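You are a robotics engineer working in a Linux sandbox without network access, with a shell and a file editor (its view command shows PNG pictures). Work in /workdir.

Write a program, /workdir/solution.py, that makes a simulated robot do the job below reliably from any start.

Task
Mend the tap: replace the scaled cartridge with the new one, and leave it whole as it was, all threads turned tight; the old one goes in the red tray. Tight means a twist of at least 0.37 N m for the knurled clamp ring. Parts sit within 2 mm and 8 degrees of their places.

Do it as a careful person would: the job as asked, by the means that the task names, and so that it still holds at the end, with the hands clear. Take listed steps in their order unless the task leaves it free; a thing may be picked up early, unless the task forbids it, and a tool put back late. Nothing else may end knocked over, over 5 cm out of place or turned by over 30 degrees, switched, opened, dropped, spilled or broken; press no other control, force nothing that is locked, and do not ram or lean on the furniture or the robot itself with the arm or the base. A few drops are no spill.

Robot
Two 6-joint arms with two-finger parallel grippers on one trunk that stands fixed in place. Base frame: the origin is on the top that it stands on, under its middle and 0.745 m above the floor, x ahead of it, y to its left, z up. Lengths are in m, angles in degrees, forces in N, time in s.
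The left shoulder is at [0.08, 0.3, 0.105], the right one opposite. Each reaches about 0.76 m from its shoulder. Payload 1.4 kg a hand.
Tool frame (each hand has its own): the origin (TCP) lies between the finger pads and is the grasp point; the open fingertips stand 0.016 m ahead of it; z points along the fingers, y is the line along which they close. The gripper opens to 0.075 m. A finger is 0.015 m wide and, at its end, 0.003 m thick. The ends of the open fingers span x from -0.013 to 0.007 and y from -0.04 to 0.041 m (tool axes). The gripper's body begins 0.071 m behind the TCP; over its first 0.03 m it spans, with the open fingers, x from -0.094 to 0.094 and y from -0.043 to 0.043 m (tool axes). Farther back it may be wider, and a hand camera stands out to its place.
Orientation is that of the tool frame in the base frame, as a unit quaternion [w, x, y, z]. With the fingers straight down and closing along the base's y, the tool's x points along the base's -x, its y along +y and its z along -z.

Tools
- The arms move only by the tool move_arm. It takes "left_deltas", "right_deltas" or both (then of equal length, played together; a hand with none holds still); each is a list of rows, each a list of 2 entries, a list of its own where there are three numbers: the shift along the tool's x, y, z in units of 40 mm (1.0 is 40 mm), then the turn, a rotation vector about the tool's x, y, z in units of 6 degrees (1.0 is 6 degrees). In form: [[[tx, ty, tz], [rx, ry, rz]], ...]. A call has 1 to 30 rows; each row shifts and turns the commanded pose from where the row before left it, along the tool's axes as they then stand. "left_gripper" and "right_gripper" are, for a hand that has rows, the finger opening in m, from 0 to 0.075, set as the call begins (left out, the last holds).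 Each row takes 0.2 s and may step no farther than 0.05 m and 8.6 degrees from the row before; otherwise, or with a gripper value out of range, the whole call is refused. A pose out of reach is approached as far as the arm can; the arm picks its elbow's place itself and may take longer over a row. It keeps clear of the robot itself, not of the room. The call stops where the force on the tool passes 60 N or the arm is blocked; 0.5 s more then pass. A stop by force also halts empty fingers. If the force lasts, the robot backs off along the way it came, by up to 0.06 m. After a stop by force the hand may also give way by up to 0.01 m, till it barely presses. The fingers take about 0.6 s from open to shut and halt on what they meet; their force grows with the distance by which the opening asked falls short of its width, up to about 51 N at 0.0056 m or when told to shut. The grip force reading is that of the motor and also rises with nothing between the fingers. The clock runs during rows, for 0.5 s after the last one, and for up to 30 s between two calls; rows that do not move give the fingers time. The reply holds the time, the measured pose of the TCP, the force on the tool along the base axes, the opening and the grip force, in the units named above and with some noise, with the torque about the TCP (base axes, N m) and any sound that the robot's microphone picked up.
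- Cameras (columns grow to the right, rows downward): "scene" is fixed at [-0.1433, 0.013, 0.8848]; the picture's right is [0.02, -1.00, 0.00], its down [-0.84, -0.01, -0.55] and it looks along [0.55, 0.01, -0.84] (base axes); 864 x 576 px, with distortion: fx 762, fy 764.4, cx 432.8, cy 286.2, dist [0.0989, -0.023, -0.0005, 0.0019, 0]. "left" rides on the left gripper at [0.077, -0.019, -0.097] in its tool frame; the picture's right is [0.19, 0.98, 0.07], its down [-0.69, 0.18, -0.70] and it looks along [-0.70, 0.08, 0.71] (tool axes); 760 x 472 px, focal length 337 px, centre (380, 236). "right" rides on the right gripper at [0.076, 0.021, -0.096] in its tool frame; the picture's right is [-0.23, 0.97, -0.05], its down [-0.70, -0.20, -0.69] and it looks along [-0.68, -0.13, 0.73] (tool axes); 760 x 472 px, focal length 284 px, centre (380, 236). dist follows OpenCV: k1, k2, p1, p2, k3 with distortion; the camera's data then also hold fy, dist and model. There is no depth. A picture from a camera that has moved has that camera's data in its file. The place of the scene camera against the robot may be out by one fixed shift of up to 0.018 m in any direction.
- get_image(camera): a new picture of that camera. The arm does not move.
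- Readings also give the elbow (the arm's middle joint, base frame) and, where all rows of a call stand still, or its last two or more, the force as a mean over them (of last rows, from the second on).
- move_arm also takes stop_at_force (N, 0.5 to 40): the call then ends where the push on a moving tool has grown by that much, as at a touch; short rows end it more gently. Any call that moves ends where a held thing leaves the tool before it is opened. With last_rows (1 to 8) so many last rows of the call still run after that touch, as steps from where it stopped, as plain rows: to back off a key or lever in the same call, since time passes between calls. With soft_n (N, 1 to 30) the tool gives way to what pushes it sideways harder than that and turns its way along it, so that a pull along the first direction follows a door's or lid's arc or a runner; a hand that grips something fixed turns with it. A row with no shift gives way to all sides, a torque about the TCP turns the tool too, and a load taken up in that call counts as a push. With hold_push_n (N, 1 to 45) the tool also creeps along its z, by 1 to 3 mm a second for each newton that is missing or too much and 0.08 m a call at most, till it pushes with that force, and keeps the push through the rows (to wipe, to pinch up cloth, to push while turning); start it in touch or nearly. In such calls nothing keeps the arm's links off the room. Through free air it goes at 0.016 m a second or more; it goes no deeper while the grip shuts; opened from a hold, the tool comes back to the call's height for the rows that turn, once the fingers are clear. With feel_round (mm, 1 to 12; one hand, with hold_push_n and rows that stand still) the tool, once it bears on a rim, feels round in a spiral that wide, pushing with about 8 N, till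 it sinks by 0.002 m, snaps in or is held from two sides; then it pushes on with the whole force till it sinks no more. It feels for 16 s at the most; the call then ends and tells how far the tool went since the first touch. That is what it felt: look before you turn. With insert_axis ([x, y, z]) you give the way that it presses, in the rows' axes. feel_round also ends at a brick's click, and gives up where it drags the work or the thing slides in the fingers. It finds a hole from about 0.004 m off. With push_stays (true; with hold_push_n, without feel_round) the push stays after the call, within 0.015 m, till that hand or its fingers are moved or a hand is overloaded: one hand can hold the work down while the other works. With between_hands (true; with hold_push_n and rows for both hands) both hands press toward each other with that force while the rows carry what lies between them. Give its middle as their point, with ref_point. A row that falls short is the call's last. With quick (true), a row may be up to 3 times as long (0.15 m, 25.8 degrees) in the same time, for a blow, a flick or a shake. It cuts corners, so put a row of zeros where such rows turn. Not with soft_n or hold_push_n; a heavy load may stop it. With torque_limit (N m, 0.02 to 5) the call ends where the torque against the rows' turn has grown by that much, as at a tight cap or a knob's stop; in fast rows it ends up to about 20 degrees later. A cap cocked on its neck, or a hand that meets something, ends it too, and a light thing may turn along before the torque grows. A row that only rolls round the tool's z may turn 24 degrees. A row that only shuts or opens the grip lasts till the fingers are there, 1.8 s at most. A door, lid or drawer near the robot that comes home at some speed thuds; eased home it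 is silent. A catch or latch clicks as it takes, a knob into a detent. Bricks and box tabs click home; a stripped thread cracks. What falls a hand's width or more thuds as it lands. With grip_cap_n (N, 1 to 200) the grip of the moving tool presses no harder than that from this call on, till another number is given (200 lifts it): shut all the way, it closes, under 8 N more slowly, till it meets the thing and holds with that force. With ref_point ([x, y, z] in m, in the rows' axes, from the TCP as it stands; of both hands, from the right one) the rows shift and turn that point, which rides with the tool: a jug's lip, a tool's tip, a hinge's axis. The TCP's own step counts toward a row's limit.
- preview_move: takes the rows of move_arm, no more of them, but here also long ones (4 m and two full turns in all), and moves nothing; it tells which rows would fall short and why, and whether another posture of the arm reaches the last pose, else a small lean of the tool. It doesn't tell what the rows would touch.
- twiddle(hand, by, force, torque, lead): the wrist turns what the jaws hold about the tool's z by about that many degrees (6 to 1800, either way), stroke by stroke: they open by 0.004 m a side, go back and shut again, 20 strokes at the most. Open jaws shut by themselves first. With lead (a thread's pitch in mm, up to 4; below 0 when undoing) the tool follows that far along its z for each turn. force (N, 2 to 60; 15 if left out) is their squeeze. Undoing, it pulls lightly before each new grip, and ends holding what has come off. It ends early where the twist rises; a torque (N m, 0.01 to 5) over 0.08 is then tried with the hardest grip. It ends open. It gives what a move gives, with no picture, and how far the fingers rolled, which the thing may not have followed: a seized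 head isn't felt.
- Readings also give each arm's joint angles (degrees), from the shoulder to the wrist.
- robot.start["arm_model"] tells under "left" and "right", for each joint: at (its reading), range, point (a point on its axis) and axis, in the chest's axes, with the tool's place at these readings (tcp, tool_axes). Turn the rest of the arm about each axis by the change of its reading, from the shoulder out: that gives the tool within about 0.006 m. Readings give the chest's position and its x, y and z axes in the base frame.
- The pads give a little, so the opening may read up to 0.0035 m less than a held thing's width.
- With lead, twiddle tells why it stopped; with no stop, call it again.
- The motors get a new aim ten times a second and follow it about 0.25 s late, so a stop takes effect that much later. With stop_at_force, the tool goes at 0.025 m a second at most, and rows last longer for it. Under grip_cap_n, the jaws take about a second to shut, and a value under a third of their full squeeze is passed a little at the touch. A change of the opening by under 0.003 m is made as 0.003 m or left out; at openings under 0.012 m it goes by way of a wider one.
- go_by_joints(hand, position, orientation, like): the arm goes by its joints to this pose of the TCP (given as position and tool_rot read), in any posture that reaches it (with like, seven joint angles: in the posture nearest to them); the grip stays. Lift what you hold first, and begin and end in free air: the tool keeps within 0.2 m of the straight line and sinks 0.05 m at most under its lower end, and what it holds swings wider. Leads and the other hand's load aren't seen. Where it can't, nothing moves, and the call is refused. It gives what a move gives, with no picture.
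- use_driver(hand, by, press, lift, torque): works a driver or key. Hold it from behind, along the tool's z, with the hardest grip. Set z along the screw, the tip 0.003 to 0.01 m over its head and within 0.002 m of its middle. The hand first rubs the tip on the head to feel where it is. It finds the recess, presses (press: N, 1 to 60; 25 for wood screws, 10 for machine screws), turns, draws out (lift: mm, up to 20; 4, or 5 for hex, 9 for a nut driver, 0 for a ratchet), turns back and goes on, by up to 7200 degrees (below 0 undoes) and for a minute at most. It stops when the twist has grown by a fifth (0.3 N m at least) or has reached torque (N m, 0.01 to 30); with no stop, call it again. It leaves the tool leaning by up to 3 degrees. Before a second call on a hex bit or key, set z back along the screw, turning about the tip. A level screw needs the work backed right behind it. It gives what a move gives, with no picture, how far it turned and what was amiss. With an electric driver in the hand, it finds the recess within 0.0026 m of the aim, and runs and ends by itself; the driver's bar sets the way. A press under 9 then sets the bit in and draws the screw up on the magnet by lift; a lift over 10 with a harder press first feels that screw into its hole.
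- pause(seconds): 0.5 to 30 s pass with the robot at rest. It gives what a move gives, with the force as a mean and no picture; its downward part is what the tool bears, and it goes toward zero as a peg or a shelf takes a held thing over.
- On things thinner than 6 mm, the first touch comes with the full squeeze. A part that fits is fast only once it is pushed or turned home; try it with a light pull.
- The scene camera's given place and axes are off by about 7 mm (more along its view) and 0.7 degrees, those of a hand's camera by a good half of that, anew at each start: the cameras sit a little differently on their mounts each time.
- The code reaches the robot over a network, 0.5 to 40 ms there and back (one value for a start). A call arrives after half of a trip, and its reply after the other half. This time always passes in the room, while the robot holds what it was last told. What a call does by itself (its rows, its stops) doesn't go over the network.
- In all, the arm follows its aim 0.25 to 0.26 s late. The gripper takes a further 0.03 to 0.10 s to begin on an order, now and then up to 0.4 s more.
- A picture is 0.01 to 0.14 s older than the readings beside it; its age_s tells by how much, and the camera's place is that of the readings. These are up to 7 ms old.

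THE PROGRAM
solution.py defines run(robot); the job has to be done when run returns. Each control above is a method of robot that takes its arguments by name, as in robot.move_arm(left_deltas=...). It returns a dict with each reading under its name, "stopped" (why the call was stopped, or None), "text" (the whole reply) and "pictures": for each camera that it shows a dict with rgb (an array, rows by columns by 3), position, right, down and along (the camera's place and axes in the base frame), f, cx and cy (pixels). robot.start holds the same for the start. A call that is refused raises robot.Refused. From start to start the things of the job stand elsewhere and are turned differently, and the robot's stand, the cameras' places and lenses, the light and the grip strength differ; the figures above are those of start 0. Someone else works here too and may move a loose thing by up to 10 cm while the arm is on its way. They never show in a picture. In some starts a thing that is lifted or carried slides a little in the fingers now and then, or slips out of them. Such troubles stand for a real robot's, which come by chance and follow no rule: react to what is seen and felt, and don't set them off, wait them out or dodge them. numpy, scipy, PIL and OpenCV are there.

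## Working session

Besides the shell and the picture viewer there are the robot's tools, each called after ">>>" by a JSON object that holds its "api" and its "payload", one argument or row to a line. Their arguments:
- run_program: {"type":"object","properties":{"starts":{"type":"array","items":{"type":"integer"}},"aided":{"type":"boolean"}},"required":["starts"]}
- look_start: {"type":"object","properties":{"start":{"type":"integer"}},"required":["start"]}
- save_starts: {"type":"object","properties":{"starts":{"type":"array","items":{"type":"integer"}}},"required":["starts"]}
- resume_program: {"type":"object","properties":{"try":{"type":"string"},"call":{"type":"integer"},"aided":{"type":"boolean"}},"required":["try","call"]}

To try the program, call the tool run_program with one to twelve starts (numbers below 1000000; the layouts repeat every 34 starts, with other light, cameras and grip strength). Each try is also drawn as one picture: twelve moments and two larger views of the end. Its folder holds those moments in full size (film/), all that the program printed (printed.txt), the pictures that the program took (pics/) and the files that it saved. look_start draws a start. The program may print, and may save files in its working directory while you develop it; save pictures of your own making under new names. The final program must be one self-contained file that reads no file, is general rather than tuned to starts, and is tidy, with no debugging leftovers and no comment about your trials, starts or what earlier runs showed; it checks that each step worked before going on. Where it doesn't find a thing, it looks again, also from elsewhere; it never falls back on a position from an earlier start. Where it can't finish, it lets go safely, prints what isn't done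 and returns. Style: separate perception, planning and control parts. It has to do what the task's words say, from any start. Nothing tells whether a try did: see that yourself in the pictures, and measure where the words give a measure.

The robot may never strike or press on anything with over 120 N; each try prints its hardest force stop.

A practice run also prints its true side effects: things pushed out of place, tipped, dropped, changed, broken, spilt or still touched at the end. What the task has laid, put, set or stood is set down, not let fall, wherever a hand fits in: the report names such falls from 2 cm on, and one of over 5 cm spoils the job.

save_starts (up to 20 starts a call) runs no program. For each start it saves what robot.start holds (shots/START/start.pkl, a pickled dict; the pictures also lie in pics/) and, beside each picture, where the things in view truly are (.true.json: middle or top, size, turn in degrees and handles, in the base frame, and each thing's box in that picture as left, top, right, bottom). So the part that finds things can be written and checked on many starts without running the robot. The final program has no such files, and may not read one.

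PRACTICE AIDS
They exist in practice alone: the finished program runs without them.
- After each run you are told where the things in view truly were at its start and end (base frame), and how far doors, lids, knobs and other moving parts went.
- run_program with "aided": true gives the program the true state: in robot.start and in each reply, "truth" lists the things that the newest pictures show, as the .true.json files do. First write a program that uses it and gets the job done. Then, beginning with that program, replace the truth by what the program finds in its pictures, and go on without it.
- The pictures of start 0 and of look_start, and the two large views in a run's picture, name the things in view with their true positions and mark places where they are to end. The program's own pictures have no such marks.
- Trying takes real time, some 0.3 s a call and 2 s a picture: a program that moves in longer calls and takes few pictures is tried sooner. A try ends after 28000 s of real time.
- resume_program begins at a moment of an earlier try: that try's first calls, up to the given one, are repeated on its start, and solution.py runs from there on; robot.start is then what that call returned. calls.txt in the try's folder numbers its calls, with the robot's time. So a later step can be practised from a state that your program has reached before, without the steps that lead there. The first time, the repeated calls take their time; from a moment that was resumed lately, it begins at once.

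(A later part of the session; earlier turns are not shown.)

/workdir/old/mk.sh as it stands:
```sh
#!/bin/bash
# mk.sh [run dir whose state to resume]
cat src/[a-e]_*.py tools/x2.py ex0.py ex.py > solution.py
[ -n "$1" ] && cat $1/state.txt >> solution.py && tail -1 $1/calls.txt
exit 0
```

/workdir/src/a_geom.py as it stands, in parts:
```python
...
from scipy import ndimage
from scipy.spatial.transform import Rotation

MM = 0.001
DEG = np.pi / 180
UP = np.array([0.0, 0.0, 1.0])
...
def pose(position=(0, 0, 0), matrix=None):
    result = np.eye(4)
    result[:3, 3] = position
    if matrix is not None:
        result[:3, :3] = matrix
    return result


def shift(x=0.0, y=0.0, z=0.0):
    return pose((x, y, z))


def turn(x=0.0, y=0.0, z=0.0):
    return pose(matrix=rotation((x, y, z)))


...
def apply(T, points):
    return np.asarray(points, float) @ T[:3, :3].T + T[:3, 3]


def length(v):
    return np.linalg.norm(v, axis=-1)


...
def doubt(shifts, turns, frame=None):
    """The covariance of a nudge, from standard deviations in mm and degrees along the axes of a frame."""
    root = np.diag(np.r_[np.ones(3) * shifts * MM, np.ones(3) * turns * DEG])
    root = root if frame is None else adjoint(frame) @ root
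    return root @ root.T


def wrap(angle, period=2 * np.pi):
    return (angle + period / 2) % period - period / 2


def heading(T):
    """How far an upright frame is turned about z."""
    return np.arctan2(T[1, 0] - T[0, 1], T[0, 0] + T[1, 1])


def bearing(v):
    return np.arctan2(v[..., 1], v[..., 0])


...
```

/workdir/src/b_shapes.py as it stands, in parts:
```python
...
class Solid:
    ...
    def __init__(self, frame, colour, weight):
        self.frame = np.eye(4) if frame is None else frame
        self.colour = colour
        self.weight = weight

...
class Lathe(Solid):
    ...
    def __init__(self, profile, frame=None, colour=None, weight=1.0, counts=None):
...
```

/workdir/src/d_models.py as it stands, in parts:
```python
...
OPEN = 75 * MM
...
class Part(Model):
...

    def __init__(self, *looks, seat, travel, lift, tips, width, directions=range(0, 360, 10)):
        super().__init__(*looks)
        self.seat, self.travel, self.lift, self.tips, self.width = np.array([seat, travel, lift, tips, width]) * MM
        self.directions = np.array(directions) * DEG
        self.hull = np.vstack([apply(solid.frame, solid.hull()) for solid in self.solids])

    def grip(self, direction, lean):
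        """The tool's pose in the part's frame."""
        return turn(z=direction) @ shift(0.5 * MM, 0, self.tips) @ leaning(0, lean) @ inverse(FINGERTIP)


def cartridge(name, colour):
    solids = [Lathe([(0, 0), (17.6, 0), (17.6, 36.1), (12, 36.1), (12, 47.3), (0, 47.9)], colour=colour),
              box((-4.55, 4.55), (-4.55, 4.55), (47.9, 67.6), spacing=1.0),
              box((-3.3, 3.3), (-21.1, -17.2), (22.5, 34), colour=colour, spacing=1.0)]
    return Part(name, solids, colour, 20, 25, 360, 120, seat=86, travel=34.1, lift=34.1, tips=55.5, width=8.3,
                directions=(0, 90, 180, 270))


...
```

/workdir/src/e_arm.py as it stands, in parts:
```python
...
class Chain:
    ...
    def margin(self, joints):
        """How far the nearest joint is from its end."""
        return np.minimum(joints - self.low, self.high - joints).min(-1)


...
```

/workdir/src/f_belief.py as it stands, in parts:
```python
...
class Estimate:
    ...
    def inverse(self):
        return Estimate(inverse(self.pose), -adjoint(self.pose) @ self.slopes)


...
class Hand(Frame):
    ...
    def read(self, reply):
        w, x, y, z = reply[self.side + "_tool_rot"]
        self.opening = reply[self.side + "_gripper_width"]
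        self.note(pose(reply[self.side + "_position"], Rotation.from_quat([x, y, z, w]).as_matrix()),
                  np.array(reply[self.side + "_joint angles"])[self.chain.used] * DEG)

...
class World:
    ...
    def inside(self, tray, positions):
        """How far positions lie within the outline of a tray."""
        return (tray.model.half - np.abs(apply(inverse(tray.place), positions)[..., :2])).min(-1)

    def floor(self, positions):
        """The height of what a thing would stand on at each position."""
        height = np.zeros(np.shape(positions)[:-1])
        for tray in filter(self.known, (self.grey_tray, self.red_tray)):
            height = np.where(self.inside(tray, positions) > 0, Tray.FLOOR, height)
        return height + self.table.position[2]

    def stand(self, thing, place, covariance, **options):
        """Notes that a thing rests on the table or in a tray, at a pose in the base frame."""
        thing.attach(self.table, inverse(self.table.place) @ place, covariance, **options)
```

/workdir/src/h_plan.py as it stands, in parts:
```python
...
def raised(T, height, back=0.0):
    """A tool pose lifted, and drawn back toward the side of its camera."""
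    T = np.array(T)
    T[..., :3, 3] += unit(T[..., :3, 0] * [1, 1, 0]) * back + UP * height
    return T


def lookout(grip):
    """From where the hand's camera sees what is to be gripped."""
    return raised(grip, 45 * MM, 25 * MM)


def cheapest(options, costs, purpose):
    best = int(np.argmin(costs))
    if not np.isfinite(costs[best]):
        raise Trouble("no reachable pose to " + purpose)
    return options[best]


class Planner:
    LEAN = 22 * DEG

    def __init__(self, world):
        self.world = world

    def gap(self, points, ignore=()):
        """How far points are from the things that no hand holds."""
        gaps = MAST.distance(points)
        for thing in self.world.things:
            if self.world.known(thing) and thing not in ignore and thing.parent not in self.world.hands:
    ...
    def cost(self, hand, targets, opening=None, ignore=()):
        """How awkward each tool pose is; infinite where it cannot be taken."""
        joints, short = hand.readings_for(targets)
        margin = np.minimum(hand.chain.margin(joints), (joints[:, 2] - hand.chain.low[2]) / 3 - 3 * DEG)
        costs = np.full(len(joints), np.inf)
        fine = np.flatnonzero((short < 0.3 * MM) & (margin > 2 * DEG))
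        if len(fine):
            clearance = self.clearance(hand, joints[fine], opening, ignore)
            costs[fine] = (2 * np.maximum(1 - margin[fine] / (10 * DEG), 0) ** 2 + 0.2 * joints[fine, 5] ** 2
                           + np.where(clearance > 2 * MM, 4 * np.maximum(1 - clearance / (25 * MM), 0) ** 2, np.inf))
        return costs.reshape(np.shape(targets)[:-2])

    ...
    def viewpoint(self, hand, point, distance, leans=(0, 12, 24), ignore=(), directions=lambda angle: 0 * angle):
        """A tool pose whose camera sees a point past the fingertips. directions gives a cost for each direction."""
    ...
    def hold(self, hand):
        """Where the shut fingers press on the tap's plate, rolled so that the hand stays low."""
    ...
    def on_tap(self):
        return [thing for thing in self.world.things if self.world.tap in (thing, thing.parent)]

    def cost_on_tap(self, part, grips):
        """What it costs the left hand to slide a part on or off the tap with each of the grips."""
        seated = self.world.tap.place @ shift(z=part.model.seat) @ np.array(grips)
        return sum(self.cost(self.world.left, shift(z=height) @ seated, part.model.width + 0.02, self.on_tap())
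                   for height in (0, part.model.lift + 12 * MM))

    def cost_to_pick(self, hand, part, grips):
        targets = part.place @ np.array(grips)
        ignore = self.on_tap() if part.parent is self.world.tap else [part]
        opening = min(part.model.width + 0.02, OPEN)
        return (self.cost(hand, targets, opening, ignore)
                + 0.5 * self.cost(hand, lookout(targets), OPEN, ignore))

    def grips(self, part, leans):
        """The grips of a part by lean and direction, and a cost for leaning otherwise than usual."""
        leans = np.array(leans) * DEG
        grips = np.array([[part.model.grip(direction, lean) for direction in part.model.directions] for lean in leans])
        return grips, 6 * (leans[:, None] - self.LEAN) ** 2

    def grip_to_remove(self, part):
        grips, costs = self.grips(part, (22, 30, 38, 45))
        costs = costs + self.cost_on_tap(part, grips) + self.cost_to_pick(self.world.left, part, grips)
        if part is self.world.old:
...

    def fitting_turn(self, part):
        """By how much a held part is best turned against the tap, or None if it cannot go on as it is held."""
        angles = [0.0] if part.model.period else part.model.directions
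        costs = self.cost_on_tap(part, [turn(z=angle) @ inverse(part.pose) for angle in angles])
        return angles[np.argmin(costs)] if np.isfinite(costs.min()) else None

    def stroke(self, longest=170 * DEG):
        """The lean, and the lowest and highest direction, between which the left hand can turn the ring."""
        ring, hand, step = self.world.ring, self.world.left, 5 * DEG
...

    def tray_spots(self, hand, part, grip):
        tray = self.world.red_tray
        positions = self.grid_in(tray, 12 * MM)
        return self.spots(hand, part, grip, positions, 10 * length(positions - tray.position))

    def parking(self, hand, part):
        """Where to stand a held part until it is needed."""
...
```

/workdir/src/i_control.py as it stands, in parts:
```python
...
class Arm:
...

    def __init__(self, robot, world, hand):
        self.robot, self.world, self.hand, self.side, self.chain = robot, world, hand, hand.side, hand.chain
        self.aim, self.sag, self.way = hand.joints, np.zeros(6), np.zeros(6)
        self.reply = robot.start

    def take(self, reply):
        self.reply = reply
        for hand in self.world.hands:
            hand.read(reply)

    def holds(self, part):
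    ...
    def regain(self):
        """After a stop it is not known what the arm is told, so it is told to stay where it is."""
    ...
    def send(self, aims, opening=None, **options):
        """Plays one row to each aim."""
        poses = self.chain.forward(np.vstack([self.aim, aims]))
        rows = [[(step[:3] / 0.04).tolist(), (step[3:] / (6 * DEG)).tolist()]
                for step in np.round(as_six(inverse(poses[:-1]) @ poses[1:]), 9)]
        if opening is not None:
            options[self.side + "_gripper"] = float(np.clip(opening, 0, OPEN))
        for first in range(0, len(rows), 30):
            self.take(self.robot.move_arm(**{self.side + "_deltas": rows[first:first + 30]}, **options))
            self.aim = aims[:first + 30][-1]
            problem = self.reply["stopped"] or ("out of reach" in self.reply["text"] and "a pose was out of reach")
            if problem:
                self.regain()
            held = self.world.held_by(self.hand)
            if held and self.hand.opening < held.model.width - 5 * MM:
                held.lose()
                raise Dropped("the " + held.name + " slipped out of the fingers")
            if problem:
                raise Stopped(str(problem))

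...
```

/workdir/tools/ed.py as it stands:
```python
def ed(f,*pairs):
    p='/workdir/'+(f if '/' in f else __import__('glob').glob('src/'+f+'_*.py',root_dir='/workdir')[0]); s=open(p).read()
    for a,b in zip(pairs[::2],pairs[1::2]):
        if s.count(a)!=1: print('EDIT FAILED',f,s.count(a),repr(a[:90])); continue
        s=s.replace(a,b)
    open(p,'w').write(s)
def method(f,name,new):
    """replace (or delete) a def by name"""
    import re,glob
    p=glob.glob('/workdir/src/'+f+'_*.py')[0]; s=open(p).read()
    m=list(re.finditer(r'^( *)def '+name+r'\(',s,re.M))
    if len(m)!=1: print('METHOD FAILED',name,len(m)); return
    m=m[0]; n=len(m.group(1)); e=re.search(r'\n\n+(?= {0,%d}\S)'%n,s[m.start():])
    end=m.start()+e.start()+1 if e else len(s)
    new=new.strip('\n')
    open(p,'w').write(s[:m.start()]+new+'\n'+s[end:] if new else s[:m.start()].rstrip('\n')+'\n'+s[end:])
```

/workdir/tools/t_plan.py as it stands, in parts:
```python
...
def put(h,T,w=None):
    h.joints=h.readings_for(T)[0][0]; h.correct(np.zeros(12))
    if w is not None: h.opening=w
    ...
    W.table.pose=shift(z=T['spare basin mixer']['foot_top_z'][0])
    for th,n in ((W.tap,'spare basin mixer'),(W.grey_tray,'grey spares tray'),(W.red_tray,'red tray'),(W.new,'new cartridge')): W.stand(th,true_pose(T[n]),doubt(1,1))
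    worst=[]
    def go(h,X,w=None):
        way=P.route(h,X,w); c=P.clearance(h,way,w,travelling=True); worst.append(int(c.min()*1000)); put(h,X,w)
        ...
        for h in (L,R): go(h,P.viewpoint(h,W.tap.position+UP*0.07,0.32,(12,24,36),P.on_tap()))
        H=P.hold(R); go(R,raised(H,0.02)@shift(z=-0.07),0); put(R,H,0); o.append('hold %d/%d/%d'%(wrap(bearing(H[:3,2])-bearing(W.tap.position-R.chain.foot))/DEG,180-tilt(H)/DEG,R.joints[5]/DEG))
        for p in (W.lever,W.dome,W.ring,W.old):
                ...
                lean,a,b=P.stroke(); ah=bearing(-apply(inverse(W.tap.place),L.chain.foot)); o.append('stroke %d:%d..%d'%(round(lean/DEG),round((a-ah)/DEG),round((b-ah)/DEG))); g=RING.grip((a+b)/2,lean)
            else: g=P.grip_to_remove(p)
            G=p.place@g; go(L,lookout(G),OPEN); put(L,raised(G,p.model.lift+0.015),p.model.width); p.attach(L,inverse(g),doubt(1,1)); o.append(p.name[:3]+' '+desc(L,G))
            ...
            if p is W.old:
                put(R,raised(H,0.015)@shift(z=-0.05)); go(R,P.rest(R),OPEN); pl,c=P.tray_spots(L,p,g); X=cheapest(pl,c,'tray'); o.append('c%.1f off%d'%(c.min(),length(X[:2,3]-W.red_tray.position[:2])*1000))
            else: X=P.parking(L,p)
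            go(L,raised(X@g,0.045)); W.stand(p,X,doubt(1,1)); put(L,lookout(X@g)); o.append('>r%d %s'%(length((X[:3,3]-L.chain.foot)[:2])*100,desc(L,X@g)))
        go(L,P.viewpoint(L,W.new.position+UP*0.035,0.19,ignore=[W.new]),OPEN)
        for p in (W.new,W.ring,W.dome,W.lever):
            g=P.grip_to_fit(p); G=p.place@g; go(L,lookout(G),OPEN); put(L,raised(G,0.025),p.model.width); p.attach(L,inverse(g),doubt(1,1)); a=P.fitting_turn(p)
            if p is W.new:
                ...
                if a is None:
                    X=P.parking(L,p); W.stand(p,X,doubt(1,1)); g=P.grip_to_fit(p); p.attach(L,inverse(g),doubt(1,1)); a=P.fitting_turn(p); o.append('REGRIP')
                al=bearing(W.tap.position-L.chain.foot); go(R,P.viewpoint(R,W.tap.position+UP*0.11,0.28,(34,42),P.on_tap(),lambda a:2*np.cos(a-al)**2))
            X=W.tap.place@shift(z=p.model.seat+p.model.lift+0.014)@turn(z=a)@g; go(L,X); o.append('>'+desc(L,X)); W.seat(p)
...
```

```bash
cd /workdir && cat > /tmp/e.py <<'E'
exec(open('tools/ed.py').read())
ed('a','from scipy.spatial.transform','from scipy.spatial import ConvexHull\nfrom scipy.spatial.transform')
# ---------------- control
ed('i','''    def __init__(self, robot, world, hand):
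''','''    def __init__(self, robot, world, hand, both):
''','''        self.reply = robot.start
''','''        self.reply, self.both = robot.start, both
''','''        self.reply = reply
        for hand in self.world.hands:
            hand.read(reply)
''','''        for arm in self.both:
            arm.reply = reply
            arm.hand.read(reply)
''','''            if problem:
                self.regain()
''','''            for arm in self.both if problem else ():
                arm.regain()
''')
# ---------------- models
ed('d','''    def grip(self, direction, lean):''','''    def squared(self, direction):
        """The direction of a grip once the fingers have turned the part to lie flat against them."""
        return direction - self.square * wrap(direction, np.pi / 2)

    def grip(self, direction, lean):''',
'directions=range(0, 360, 10)):','directions=range(0, 360, 10), square=False):',
'self.directions = np.array(directions) * DEG','self.directions, self.square = np.array(directions) * DEG, square',
'directions=(0, 90, 180, 270))','directions=[flat + askew for flat in range(0, 360, 90) for askew in (0, -15, 15)], square=True)')
# ---------------- planner
method('h','grips','''
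    def grips(self, part, leans):
        """The grips of a part by lean and direction, as they are taken and as they end up, and a cost for each."""
        model, leans = part.model, np.array(leans) * DEG
        taken, final = (np.array([[model.grip(direction, lean) for direction in directions] for lean in leans])
                        for directions in (model.directions, model.squared(model.directions)))
        askew = np.abs(model.directions - model.squared(model.directions))
        return taken, final, 6 * (leans[:, None] - self.LEAN) ** 2 + askew * (200 if part.seated else 12)
''')
method('h','grip_to_remove','''
    def grip_to_remove(self, hand, part):
        grips, _, costs = self.grips(part, (22, 30, 38, 45))
        costs = costs + self.cost_to_pick(hand, part, grips)
        if part.parent is self.world.tap:
            costs += self.cost_on_tap(part, grips)
        if part is self.world.old:
            costs += [[min(self.tray_spots(hand, part, row[0])[1].min(), 8)] for row in grips]
        return cheapest(grips.reshape(-1, 4, 4), costs.ravel(), "grip the " + part.name)
''')
method('h','grip_to_fit','''
    def grip_to_fit(self, hand, part):
        """A grip for a standing part, if possible one with which it can go on the tap."""
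        grips, final, costs = self.grips(part, (-26, -14, -2, 6, 14, 22, 30, 40))
        later = self.cost_on_tap(part, final)
        if not part.model.period:
            later = np.minimum(later, later.min(1, keepdims=True) + self.TURNED)
        costs = costs + np.minimum(later, 10) + self.cost_to_pick(hand, part, grips)
        return cheapest(grips.reshape(-1, 4, 4), costs.ravel(), "grip the " + part.name)
''')
method('h','fitting_turn','''
    def fitting_turn(self, part):
        """By how much a held part is best turned against the tap, or None if it cannot go on as it is held."""
        angles = np.zeros(1) if part.model.period else part.model.directions
        costs = self.cost_on_tap(part, [turn(z=angle) @ inverse(part.pose) for angle in angles])
        costs += self.TURNED * (angles != 0)
        return angles[np.argmin(costs)] if np.isfinite(costs.min()) and part.parent is self.world.left else None
''')
ed('h','''    LEAN = 22 * DEG
''','''    LEAN = 22 * DEG  # the usual lean of the tool, at which the wedge of a finger points straight down
    TURNED = 2.0  # what it costs to put a round part back turned otherwise than it was
''')
method('h','spots','''
    def crowding(self, part, points, rim=0.0):
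        """What it costs that sets of a part's points come near other things, or near the wall of a tray."""
        room = self.gap(points, [part]).min(1) - rim
        elbow_room = self.gap(points, [part, self.world.grey_tray, self.world.red_tray]).min(1) - rim
        return np.where(room > 7 * MM, 2 * shortfall(room, 25 * MM) + 4 * shortfall(elbow_room, 70 * MM), np.inf)

    def spots(self, hand, part, grip, positions, position_costs):
        """Upright poses of a part at the given positions, and what each costs with that grip."""
        positions, hull = np.c_[positions[:, :2], self.world.floor(positions)], part.model.hull
        costs = position_costs + self.crowding(part, positions[:, None] + [UP * 5 * MM, UP * 60 * MM],
                                               length(hull[hull[:, 2] < 5 * MM, :2]).max())
        chosen = np.argsort(costs)[:80]
        places = np.array([[pose(p) @ turn(z=angle) for angle in np.arange(18) * 20 * DEG] for p in positions[chosen]])
        costs = costs[chosen, None] + self.cost(hand, places @ grip, min(part.model.width + 0.025, OPEN), [part])
        places, costs = places.reshape(-1, 4, 4), costs.ravel()
        best = np.argsort(costs)[:300]
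        places, costs = places[best], costs[best]
        costs += self.crowding(part, np.array([apply(T, hull) for T in places]))
        return places, costs + 0.5 * self.cost(hand, raised(places @ grip, 45 * MM), OPEN, [part])
''')
method('h','grid_in','')
method('h','tray_spots','''
    def tray_spots(self, hand, part, grip):
        tray = self.world.red_tray
        positions = apply(tray.place, grid(36 * MM, 12 * MM))
        return self.spots(hand, part, grip, positions, 10 * length(positions - tray.position))
''')
method('h','parking','''
    def parking(self, hand, part, taker):
        """Where to stand a held part until a hand takes it again: between the things, where there is surely table."""
        world, tray, foot = self.world, self.world.grey_tray, taker.chain.foot
        corners = np.vstack([apply(tray.place, grid(1, 1) * [*tray.model.half, 0]),
                             apply(world.tap.place, grid(55 * MM, 55 * MM)), world.left.chain.foot, np.zeros(3)])
        sides, positions = ConvexHull(corners[:, :2]).equations, apply(tray.place, grid(0.48, 16 * MM))
        positions = positions[(positions[:, :2] @ sides[:, :2].T + sides[:, 2]).max(1) < 0]
        costs = sum(((length((positions - user.chain.foot)[:, :2]) - 0.27) / 0.12) ** 2 for user in (hand, taker))
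        places, costs = self.spots(hand, part, inverse(part.pose), positions, costs + (world.inside(tray, positions) < 0))
        as_on_tap = heading(world.tap.place) - bearing(world.tap.position - foot) + bearing(places[:, :3, 3] - foot)
        costs -= (1.5 if part.model.period else 0.5) * np.cos(bearing(places[:, :3, 0]) - as_on_tap)
        return cheapest(places, costs, "put the " + part.name + " down")
''')
ed('h','''def cheapest(''','''def grid(half, step):
    """Points on a level square around the origin."""
    marks = np.arange(-round(half / step), round(half / step) + 1) * step
    return np.array([(x, y, 0) for x in marks for y in marks], float)


def shortfall(value, wanted):
    """A cost that is one where the value is zero, and zero where it is as great as wanted."""
    return np.maximum(1 - value / wanted, 0) ** 2


def cheapest(''','2 * np.maximum(1 - margin[fine] / (10 * DEG), 0) ** 2','2 * shortfall(margin[fine], 10 * DEG)',
'4 * np.maximum(1 - clearance / (25 * MM), 0) ** 2','4 * shortfall(clearance, 25 * MM)')
ed('tools/t_plan.py','P.grip_to_remove(p)','P.grip_to_remove(L,p)','else: X=P.parking(L,p)','else: X=P.parking(L,p,L)','g=P.grip_to_fit(p); G','g=P.grip_to_fit(L,p); G',
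'X=P.parking(L,p); W.stand(p,X,doubt(1,1)); g=P.grip_to_fit(p)','X=P.parking(L,p,L); W.stand(p,X,doubt(1,1)); g=P.grip_to_fit(L,p)',
"al=bearing(W.tap.position-L.chain.foot); go(R,P.viewpoint(R,W.tap.position+UP*0.11,0.28,(34,42),P.on_tap(),lambda a:2*np.cos(a-al)**2))","H=P.hold(R); go(R,raised(H,0.02)@shift(z=-0.07),0); put(R,H,0)",
"(W.new,'new cartridge'))","(W.new,'new cartridge'),(W.leaflet,'mixer leaflet'))",
"o.append('>r%d %s'%(","o.append(('>T' if W.inside(W.grey_tray,X[:3,3])<0 else '>r')+'%d %s'%(")
E
python3 /tmp/e.py; export OMP_NUM_THREADS=1 OPENBLAS_NUM_THREADS=1; python3 tools/t_plan.py "range(0,34,2)" > /tmp/p1 & python3 tools/t_plan.py "range(1,34,2)" >/tmp/p2; wait; sort -n /tmp/p1 /tmp/p2 | sed -E 's/\/22//g; s/(lev|dom|cla) [-0-9\/]+ //g'
```

```text
0 hold 20/52/62 >T24 -3 >T22 -10 stroke 16:-80..80 >T21 5/16 old 6 c0.0 off0 >T36 6 new r29 76 >6 >6 >16 >-3 minclr -1 9 4s
1 hold 20/46/59 >r27 15 >r19 58 stroke 16:-85..85 >T15 36/16 old 36 c0.0 off0 >T45 -8 new r11 -77/-14 >125/-14 >-4/14 >-24 >16 minclr 3 15 5s
2 hold 29/46/52 >r29 -24 >T26 10 stroke 16:-85..85 >r25 -43/16 old 6 c0.0 off0 >T47 7 new r15 24 >6 >-4 >-4 >6 minclr 13 17 5s
3 hold 29/46/53 >r31 33 >r23 13 stroke 16:-80..80 >T27 5/16 old 33 c0.0 off0 >T48 4 new r17 -36 >18 >-6 >3 >13 minclr 13 17 5s
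4 hold 20/46/54 >T22 -3 >T20 19 stroke 22:-75..75 >T20 13 old 12 c0.0 off0 >T47 6 new r29 -6 >12 >12 >2 >22 minclr -8 11 5s
5 hold 20/46/64 >r28 12 >r23 42 stroke 16:-85..85 >T14 38/16 old 25 c0.0 off0 >T40 1 new r13 -51 >10 >36/30 >-14 >5 minclr -4 11 5s
6 hold 29/46/49 >r30 42/30 >T31 -4 stroke 16:-85..85 >r23 25/16 old -26 c0.0 off0 >T42 -3 new r18 44 REGRIP >-26/14 >3 >3 >44 minclr 13 17 5s
7 hold 29/46/52 >r32 25 >T26 0 stroke 16:-85..85 >r26 62/16 old 23 c0.0 off0 >T49 -1 new r20 -59/-26 >112/-26 >-26 >3/40 >3 minclr 9 21 5s
8 hold 29/46/53 >r28 44 >T27 2 stroke 22:-80..80 >T21 -3 old -39 c0.0 off0 >T51 -7 new r17 -71 >-39 >20 >0 >30 minclr -21 11 5s
9 hold 40/46/36 >r29 30 >T21 25 stroke 16:-85..85 >r23 49/16 old 45 c0.0 off0 >T44 11 new r16 76 >-45 >-25 >4 >25 minclr 13 17 5s
10 hold 20/46/58 >r30 46 >r20 -64 stroke 16:-85..85 >T17 17/16 old -40 c0.0 off0 >T51 0 new r20 -2/14 >-40/14 >9 >9 >29 minclr 3 11 4s
11 hold 20/46/53 >r29 59 >r19 -37 stroke 16:-85..85 >T19 -46/16 old -33 c0.2 off0 >T52 2 new r20 -50 >-33 >6 >-13 >36 minclr 11 10 5s
12 hold 30/46/51 >r32 59 >T21 25 stroke 16:-85..85 >r26 7/16 old -28 c0.0 off0 >T47 -6 new r22 0/30 >62/30 >11 >1 >42 minclr 14 13 5s
13 hold 29/46/50 >r31 30 >r27 45 stroke 16:-85..85 >T20 51/16 old 34 c0.0 off0 >T50 2 new r20 46 >34 >-25 >-5 >14 minclr 13 17 5s
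14 hold 40/46/39 >r27 13 >T27 2 stroke 16:-85..85 >r19 41/16 old 37 c0.0 off0 >T47 0 TROUBLE no reachable pose to grip the new cartridge minclr 14 12 4s
16 hold 20/46/61 >r28 20 >r20 47 stroke 16:-85..85 >T15 38/16 old 40 c0.0 off0 >T43 8 new r12 81/14 >-49/14 >-9 >-19 >20 minclr 9 11 5s
17 hold 30/46/55 >r30 20 >r29 -21 stroke 16:-85..80 >T24 -5/16 old 44 c0.0 off0 >T40 -9 new r21 -72 >44 >4 >4 >24 minclr 7 0 5s
18 hold 40/46/40 >r29 56 >T26 9 stroke 16:-80..80 >T21 4/16 old -39 c0.0 off0 >T47 10 new r20 -43 >-39 >11 >-8 >31 minclr 5 11 5s
19 hold 20/46/56 >r26 41 >T32 -8 stroke 16:-85..85 >r17 27/16 old -41 c0.0 off0 >T48 7 new r14 85 >-41 >9 >-1 >29 minclr 14 17 4s
20 hold 20/46/58 >T23 4 >r35 16 stroke 16:-85..85 >r40 0/16 old 16 c0.0 off0 >T42 -12 new r29 -10 REGRIP >16 >-3 >-3 >6 minclr 13 17 5s
21 hold 20/46/53 >r26 12 >T33 -26 stroke 16:-85..85 >r28 -24/16 old 32 TROUBLE no reachable pose to tray minclr 19 6 3s
22 hold 30/46/54 >r31 29 >r28 -11 stroke 16:-85..85 >T18 23/16 old 23 c0.0 off0 >T37 0 new r20 23/30 >-68/30 >3 >13 >3 minclr 14 13 4s
23 hold 20/52/63 >T28 16 >r40 3 stroke 16:-85..85 >T16 32/16 old 40/45 c0.0 off0 >T42 4/45 new r31 -6 >-50 >0 >0 >19 minclr 14 17 5s
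24 hold 29/46/46 >r28 33 >r18 -52 stroke 16:-85..85 >T16 34/16 old -31 c0.0 off0 >T45 -1 new r14 -67 >-31 >-11 >-11 >39 minclr 13 17 5s
25 hold 30/52/50 >T26 10 >T22 7 stroke 16:-85..85 >T22 -7/16 old -7/30 c0.0 off0 >T40 0/30 new r31 -38 REGRIP >-6 >3/14 >13 >-6 minclr 7 11 5s
26 hold 20/46/60 >T26 -7 >T24 22 stroke 16:-85..85 >T21 2/16 old -24/45 c0.0 off0 >T42 0/45 new r32 -67 >-24 >5/14 >-14 >-4 minclr 2 11 5s
27 hold 20/46/60 >r27 26 >T19 17 stroke 16:-85..85 >r17 -68/16 old -41 c0.0 off0 >T51 -2 new r13 84 >-41 >9 >9 >29 minclr 10 9 4s
28 hold 29/46/54 >r29 13 >r26 32 stroke 16:-85..85 >T26 -1/16 old 20/45 c0.0 off0 >T38 2/45 new r16 -74/-26 >109/-26 >0 >-9 >0 minclr 14 13 5s
29 hold 30/52/50 >r28 -16 >r30 -41 stroke 16:-85..85 >T35 -6/16 old 44 c0.0 off0 >T51 5 new r19 -103/14 REGRIP >44 >-6 >3 >24 minclr 14 17 5s
30 hold 30/46/52 >r33 52 >T22 -6 stroke 16:-85..85 >r27 8/16 old -39 c0.0 off0 >T45 -6 new r22 -20 >-39 >1 >21 >31 minclr -18 9 5s
31 hold 29/46/54 >r29 -42 >T26 -8 stroke 16:-85..85 >r32 35/16 old 10 c0.0 off0 >T46 2 new r19 103/14 >-4/14 >0 >0 >20 minclr 13 17 5s
33 hold 20/52/64 >T27 16 >T20 -61 stroke 16:-85..85 >r37 30/16 old 33 c0.0 off0 >T45 0 new r34 67 >33 >-6 >3 >13 minclr 13 17 4s
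```

```bash
cd /workdir && cat > /tmp/e.py <<'E'
exec(open('tools/ed.py').read())
method('h','grip_to_remove','''
    def grip_to_remove(self, hand, part):
        grips, _, costs = self.grips(part, (14, 22, 30, 38))
        costs = costs + self.cost_to_pick(hand, part, grips)
        if part.parent is self.world.tap:
            costs += self.cost_on_tap(part, grips)
        return cheapest(grips.reshape(-1, 4, 4), costs.ravel(), "grip the " + part.name)
''')
ed('h','''        return places, costs + 0.5 * self.cost(hand, raised(places @ grip, 45 * MM), OPEN, [part])
''','''        return places, costs + 0.3 * sum(self.cost(hand, above, OPEN, [part])
                                         for above in (raised(places @ grip, 45 * MM), lookout(places @ grip)))
''','''        costs = sum(((length((positions - user.chain.foot)[:, :2]) - 0.27) / 0.12) ** 2 for user in (hand, taker))
''','''        costs = sum(7 * np.log(length((positions - user.chain.foot)[:, :2]) / 0.29) ** 2 for user in (hand, taker))
''','''        return sum(self.cost(self.world.left, shift(z=height) @ seated, part.model.width + 0.02, self.on_tap())
                   for height in (0, part.model.lift + 12 * MM))
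''','''        costs = sum(self.cost(self.world.left, shift(z=height) @ seated, part.model.width + 0.02, self.on_tap())
                    for height in (0, part.model.lift + 15 * MM))
        return np.where((seated[..., 2, 0] < -0.15) & (seated[..., 2, 2] < -0.7), costs, np.inf)
''')
E
python3 /tmp/e.py; export OMP_NUM_THREADS=1 OPENBLAS_NUM_THREADS=1; python3 tools/t_plan.py "range(0,34,2)" > /tmp/p1 & python3 tools/t_plan.py "range(1,34,2)" >/tmp/p2; wait; sort -n /tmp/p1 /tmp/p2 | sed -E 's/\/22//g; s/(lev|dom|cla|hold|stroke) [-0-9\/:.]+ //g; s/c0.0 off0 //'
```

```text
0 >r35 -12 >r40 5 >T22 -7/16 old 6 >T36 -14 new r29 76 >6 >16 >-3 >6 minclr 13 17 3s
1 >r27 5 >r27 -38 >r18 60/16 old 36 >T45 -8 new r11 99/6 REGRIP >-54/30 >6/14 >-4 >16 minclr 11 15 4s
2 >r29 -24 >T26 10 >r25 -43/16 old 6 >T47 7 new r15 24 >6 >-4 >-4 >6 minclr 13 17 3s
3 >r32 30 >T28 9 >r22 24/16 old 33 >T48 4 new r17 -36 >18 >3 >-6 >13 minclr 13 17 4s
4 >r37 -26 >T22 14 >T20 16 old 12 >T47 6 new r29 -6 >12 >2 >2 >12 minclr 13 17 4s
5 >r29 8 >r22 40 >T30 -25/16 old 25 >T40 1 new r13 -51 >10 >15/14 >-14 >5 minclr 13 17 3s
6 >r30 42/30 >T31 -4 >r23 25/16 old -26 >T42 -3 new r18 44 REGRIP >-26 >3 >3 >44 minclr 13 17 4s
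7 >r32 25 >T28 2 >r28 43/16 old 23 >T49 -1 new r20 28 REGRIP >23 >-16 >3/40 >3 minclr 4 20 5s
8 >r31 25 >T28 4 >r24 62 old -39 >T51 -7 new r17 -71 >-39 >-19 >0 >30 minclr 13 17 4s
9 >r29 30 >r23 54 >T22 17/16 old 45 >T44 11 new r16 76 >-45 >-5 >-15 >25 minclr 13 17 3s
10 >r30 46 >r20 -64 >T37 -32/16 old -40 >T51 0 new r20 -2 >-40 >0 >9 >29 minclr 14 17 3s
11 >r29 59 >T38 -32 >r19 -33/16 old -33 c0.1 off0 >T52 2 new r20 -50 >-33 >-3 >-3 >36 minclr 13 17 3s
12 >r33 42 >r26 9 >T20 21/16 old -28 >T47 -6 new r22 0/30 >62/30 >1 >11 >42 minclr 14 13 4s
13 >r31 30 >r27 45 >T23 11/16 old 34 >T50 2 new r20 46 >34 >-5 >-5 >14 minclr 13 17 4s
14 >r27 10 >T28 -17 >r19 41/16 old 37 >T47 0 TROUBLE no reachable pose to grip the new cartridge minclr 14 12 3s
16 >r28 20 >r20 47 >r28 -44/16 old 40 >T43 8 new r12 81/14 >-49/14 >0 >-19 >20 minclr 14 17 3s
17 >r31 22 >r30 -19 >T24 -5/16 old 44 >T40 -9 new r21 -72 >44 >4 >4 >24 minclr 7 0 3s
18 >r32 43 >T28 7 >r23 -57/16 old -39 >T47 10 new r20 -43 >-39 >-8 >1 >31 minclr 13 17 3s
19 >r26 41 >T32 -8 >r17 27/16 old -41 >T48 7 new r14 85 >-41 >9 >-1 >29 minclr 14 17 3s
20 >T27 -17 >r40 -3 >r35 20/16 old 16 >T42 -12 new r29 -10 REGRIP >16 >-3 >-3 >-3 minclr 13 17 4s
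21 >r26 12 >T34 -4 >r28 -24/16 old 32 TROUBLE no reachable pose to tray minclr 19 6 2s
22 >r32 10 >r29 -8 >T21 24/16 old 23 >T37 0 new r21 98 >8 >-7/30 >13 >3 minclr 13 11 4s
23 >T28 16 >r41 4 >r40 30/16 old 39 >T42 4 new r31 -6 >-50 >-10 >0 >19 minclr 14 17 3s
24 >r28 33 >T34 -36 >r18 -50/16 old -31 >T45 -1 new r14 -67 >-31 >-1 >-1 >39 minclr 13 17 3s
25 >T28 9 >r40 -7 >T26 23/16 old -6 >T40 0 new r31 -38 REGRIP >-6 >-6 >3 >3 minclr 13 17 4s
26 >T28 -9 >T24 22 >r38 -13/16 old -24 >T42 0 new r32 -67 >-24 >5 >-14 >-4 minclr 13 17 3s
27 >r27 26 >T21 13 >r28 -26/16 old -41 >T51 -2 new r13 84 >-41 >0 >9 >29 minclr 14 17 3s
28 >r31 10 >r26 32 >T26 -1/16 old 20 >T38 2 new r16 13/6 REGRIP >20 >0 >-9 >0 minclr 13 17 4s
29 >r29 -16 >T35 -2 >r29 -44/16 old 44 >T51 5 new r19 -103/14 REGRIP >44 >3 >-6 >24 minclr 14 17 4s
30 >r33 52 >T25 13 >r27 8/16 old -39 >T45 -6 new r22 -20 >-39 >1 >-8/30 >31 minclr 14 17 3s
31 >r34 28 >T26 -8 >r27 51/16 old 10 >T46 2 new r19 103/14 >-4/14 >-19 >0 >-9 minclr 13 17 4s
33 >T28 13 >r44 -20 >T40 -17/16 old 33 >T45 0 new r34 67 >33 >3 >13 >13 minclr 13 17 3s
```

```bash
cd /workdir && wc -l src/* && cat mk.sh
```

```text
  125 src/a_geom.py
  165 src/b_shapes.py
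  256 src/c_fit.py
  112 src/d_models.py
   98 src/e_arm.py
  202 src/f_belief.py
  162 src/g_eyes.py
  243 src/h_plan.py
  149 src/i_control.py
  459 src/j_job.py
 1971 total
#!/bin/bash
# mk.sh            debug build      | mk.sh final
# mk.sh STATE.pkl SKIP [LAST] [FIRST-expr]   resume build
cd /workdir
if [ "$1" = final ]; then cat src/[a-j]_*.py > solution.py; python3 -m py_compile solution.py; exit; fi
cat src/[a-j]_*.py tools/snap.py tools/debug.py > solution.py; [ -n "$4" ] && cat ex.py >> solution.py
python3 - "$@" <<'P' >> solution.py
import sys,base64,zlib
a=sys.argv[1:]+['']*4
print('RESUME=%r'%(base64.b64encode(zlib.compress(open(a[0],'rb').read())).decode() if a[0] else None))
print('SKIP=%s; LAST=%s; FIRST=%r'%(a[1] or 0,a[2] or None,a[3]))
P
python3 -m py_compile solution.py
```

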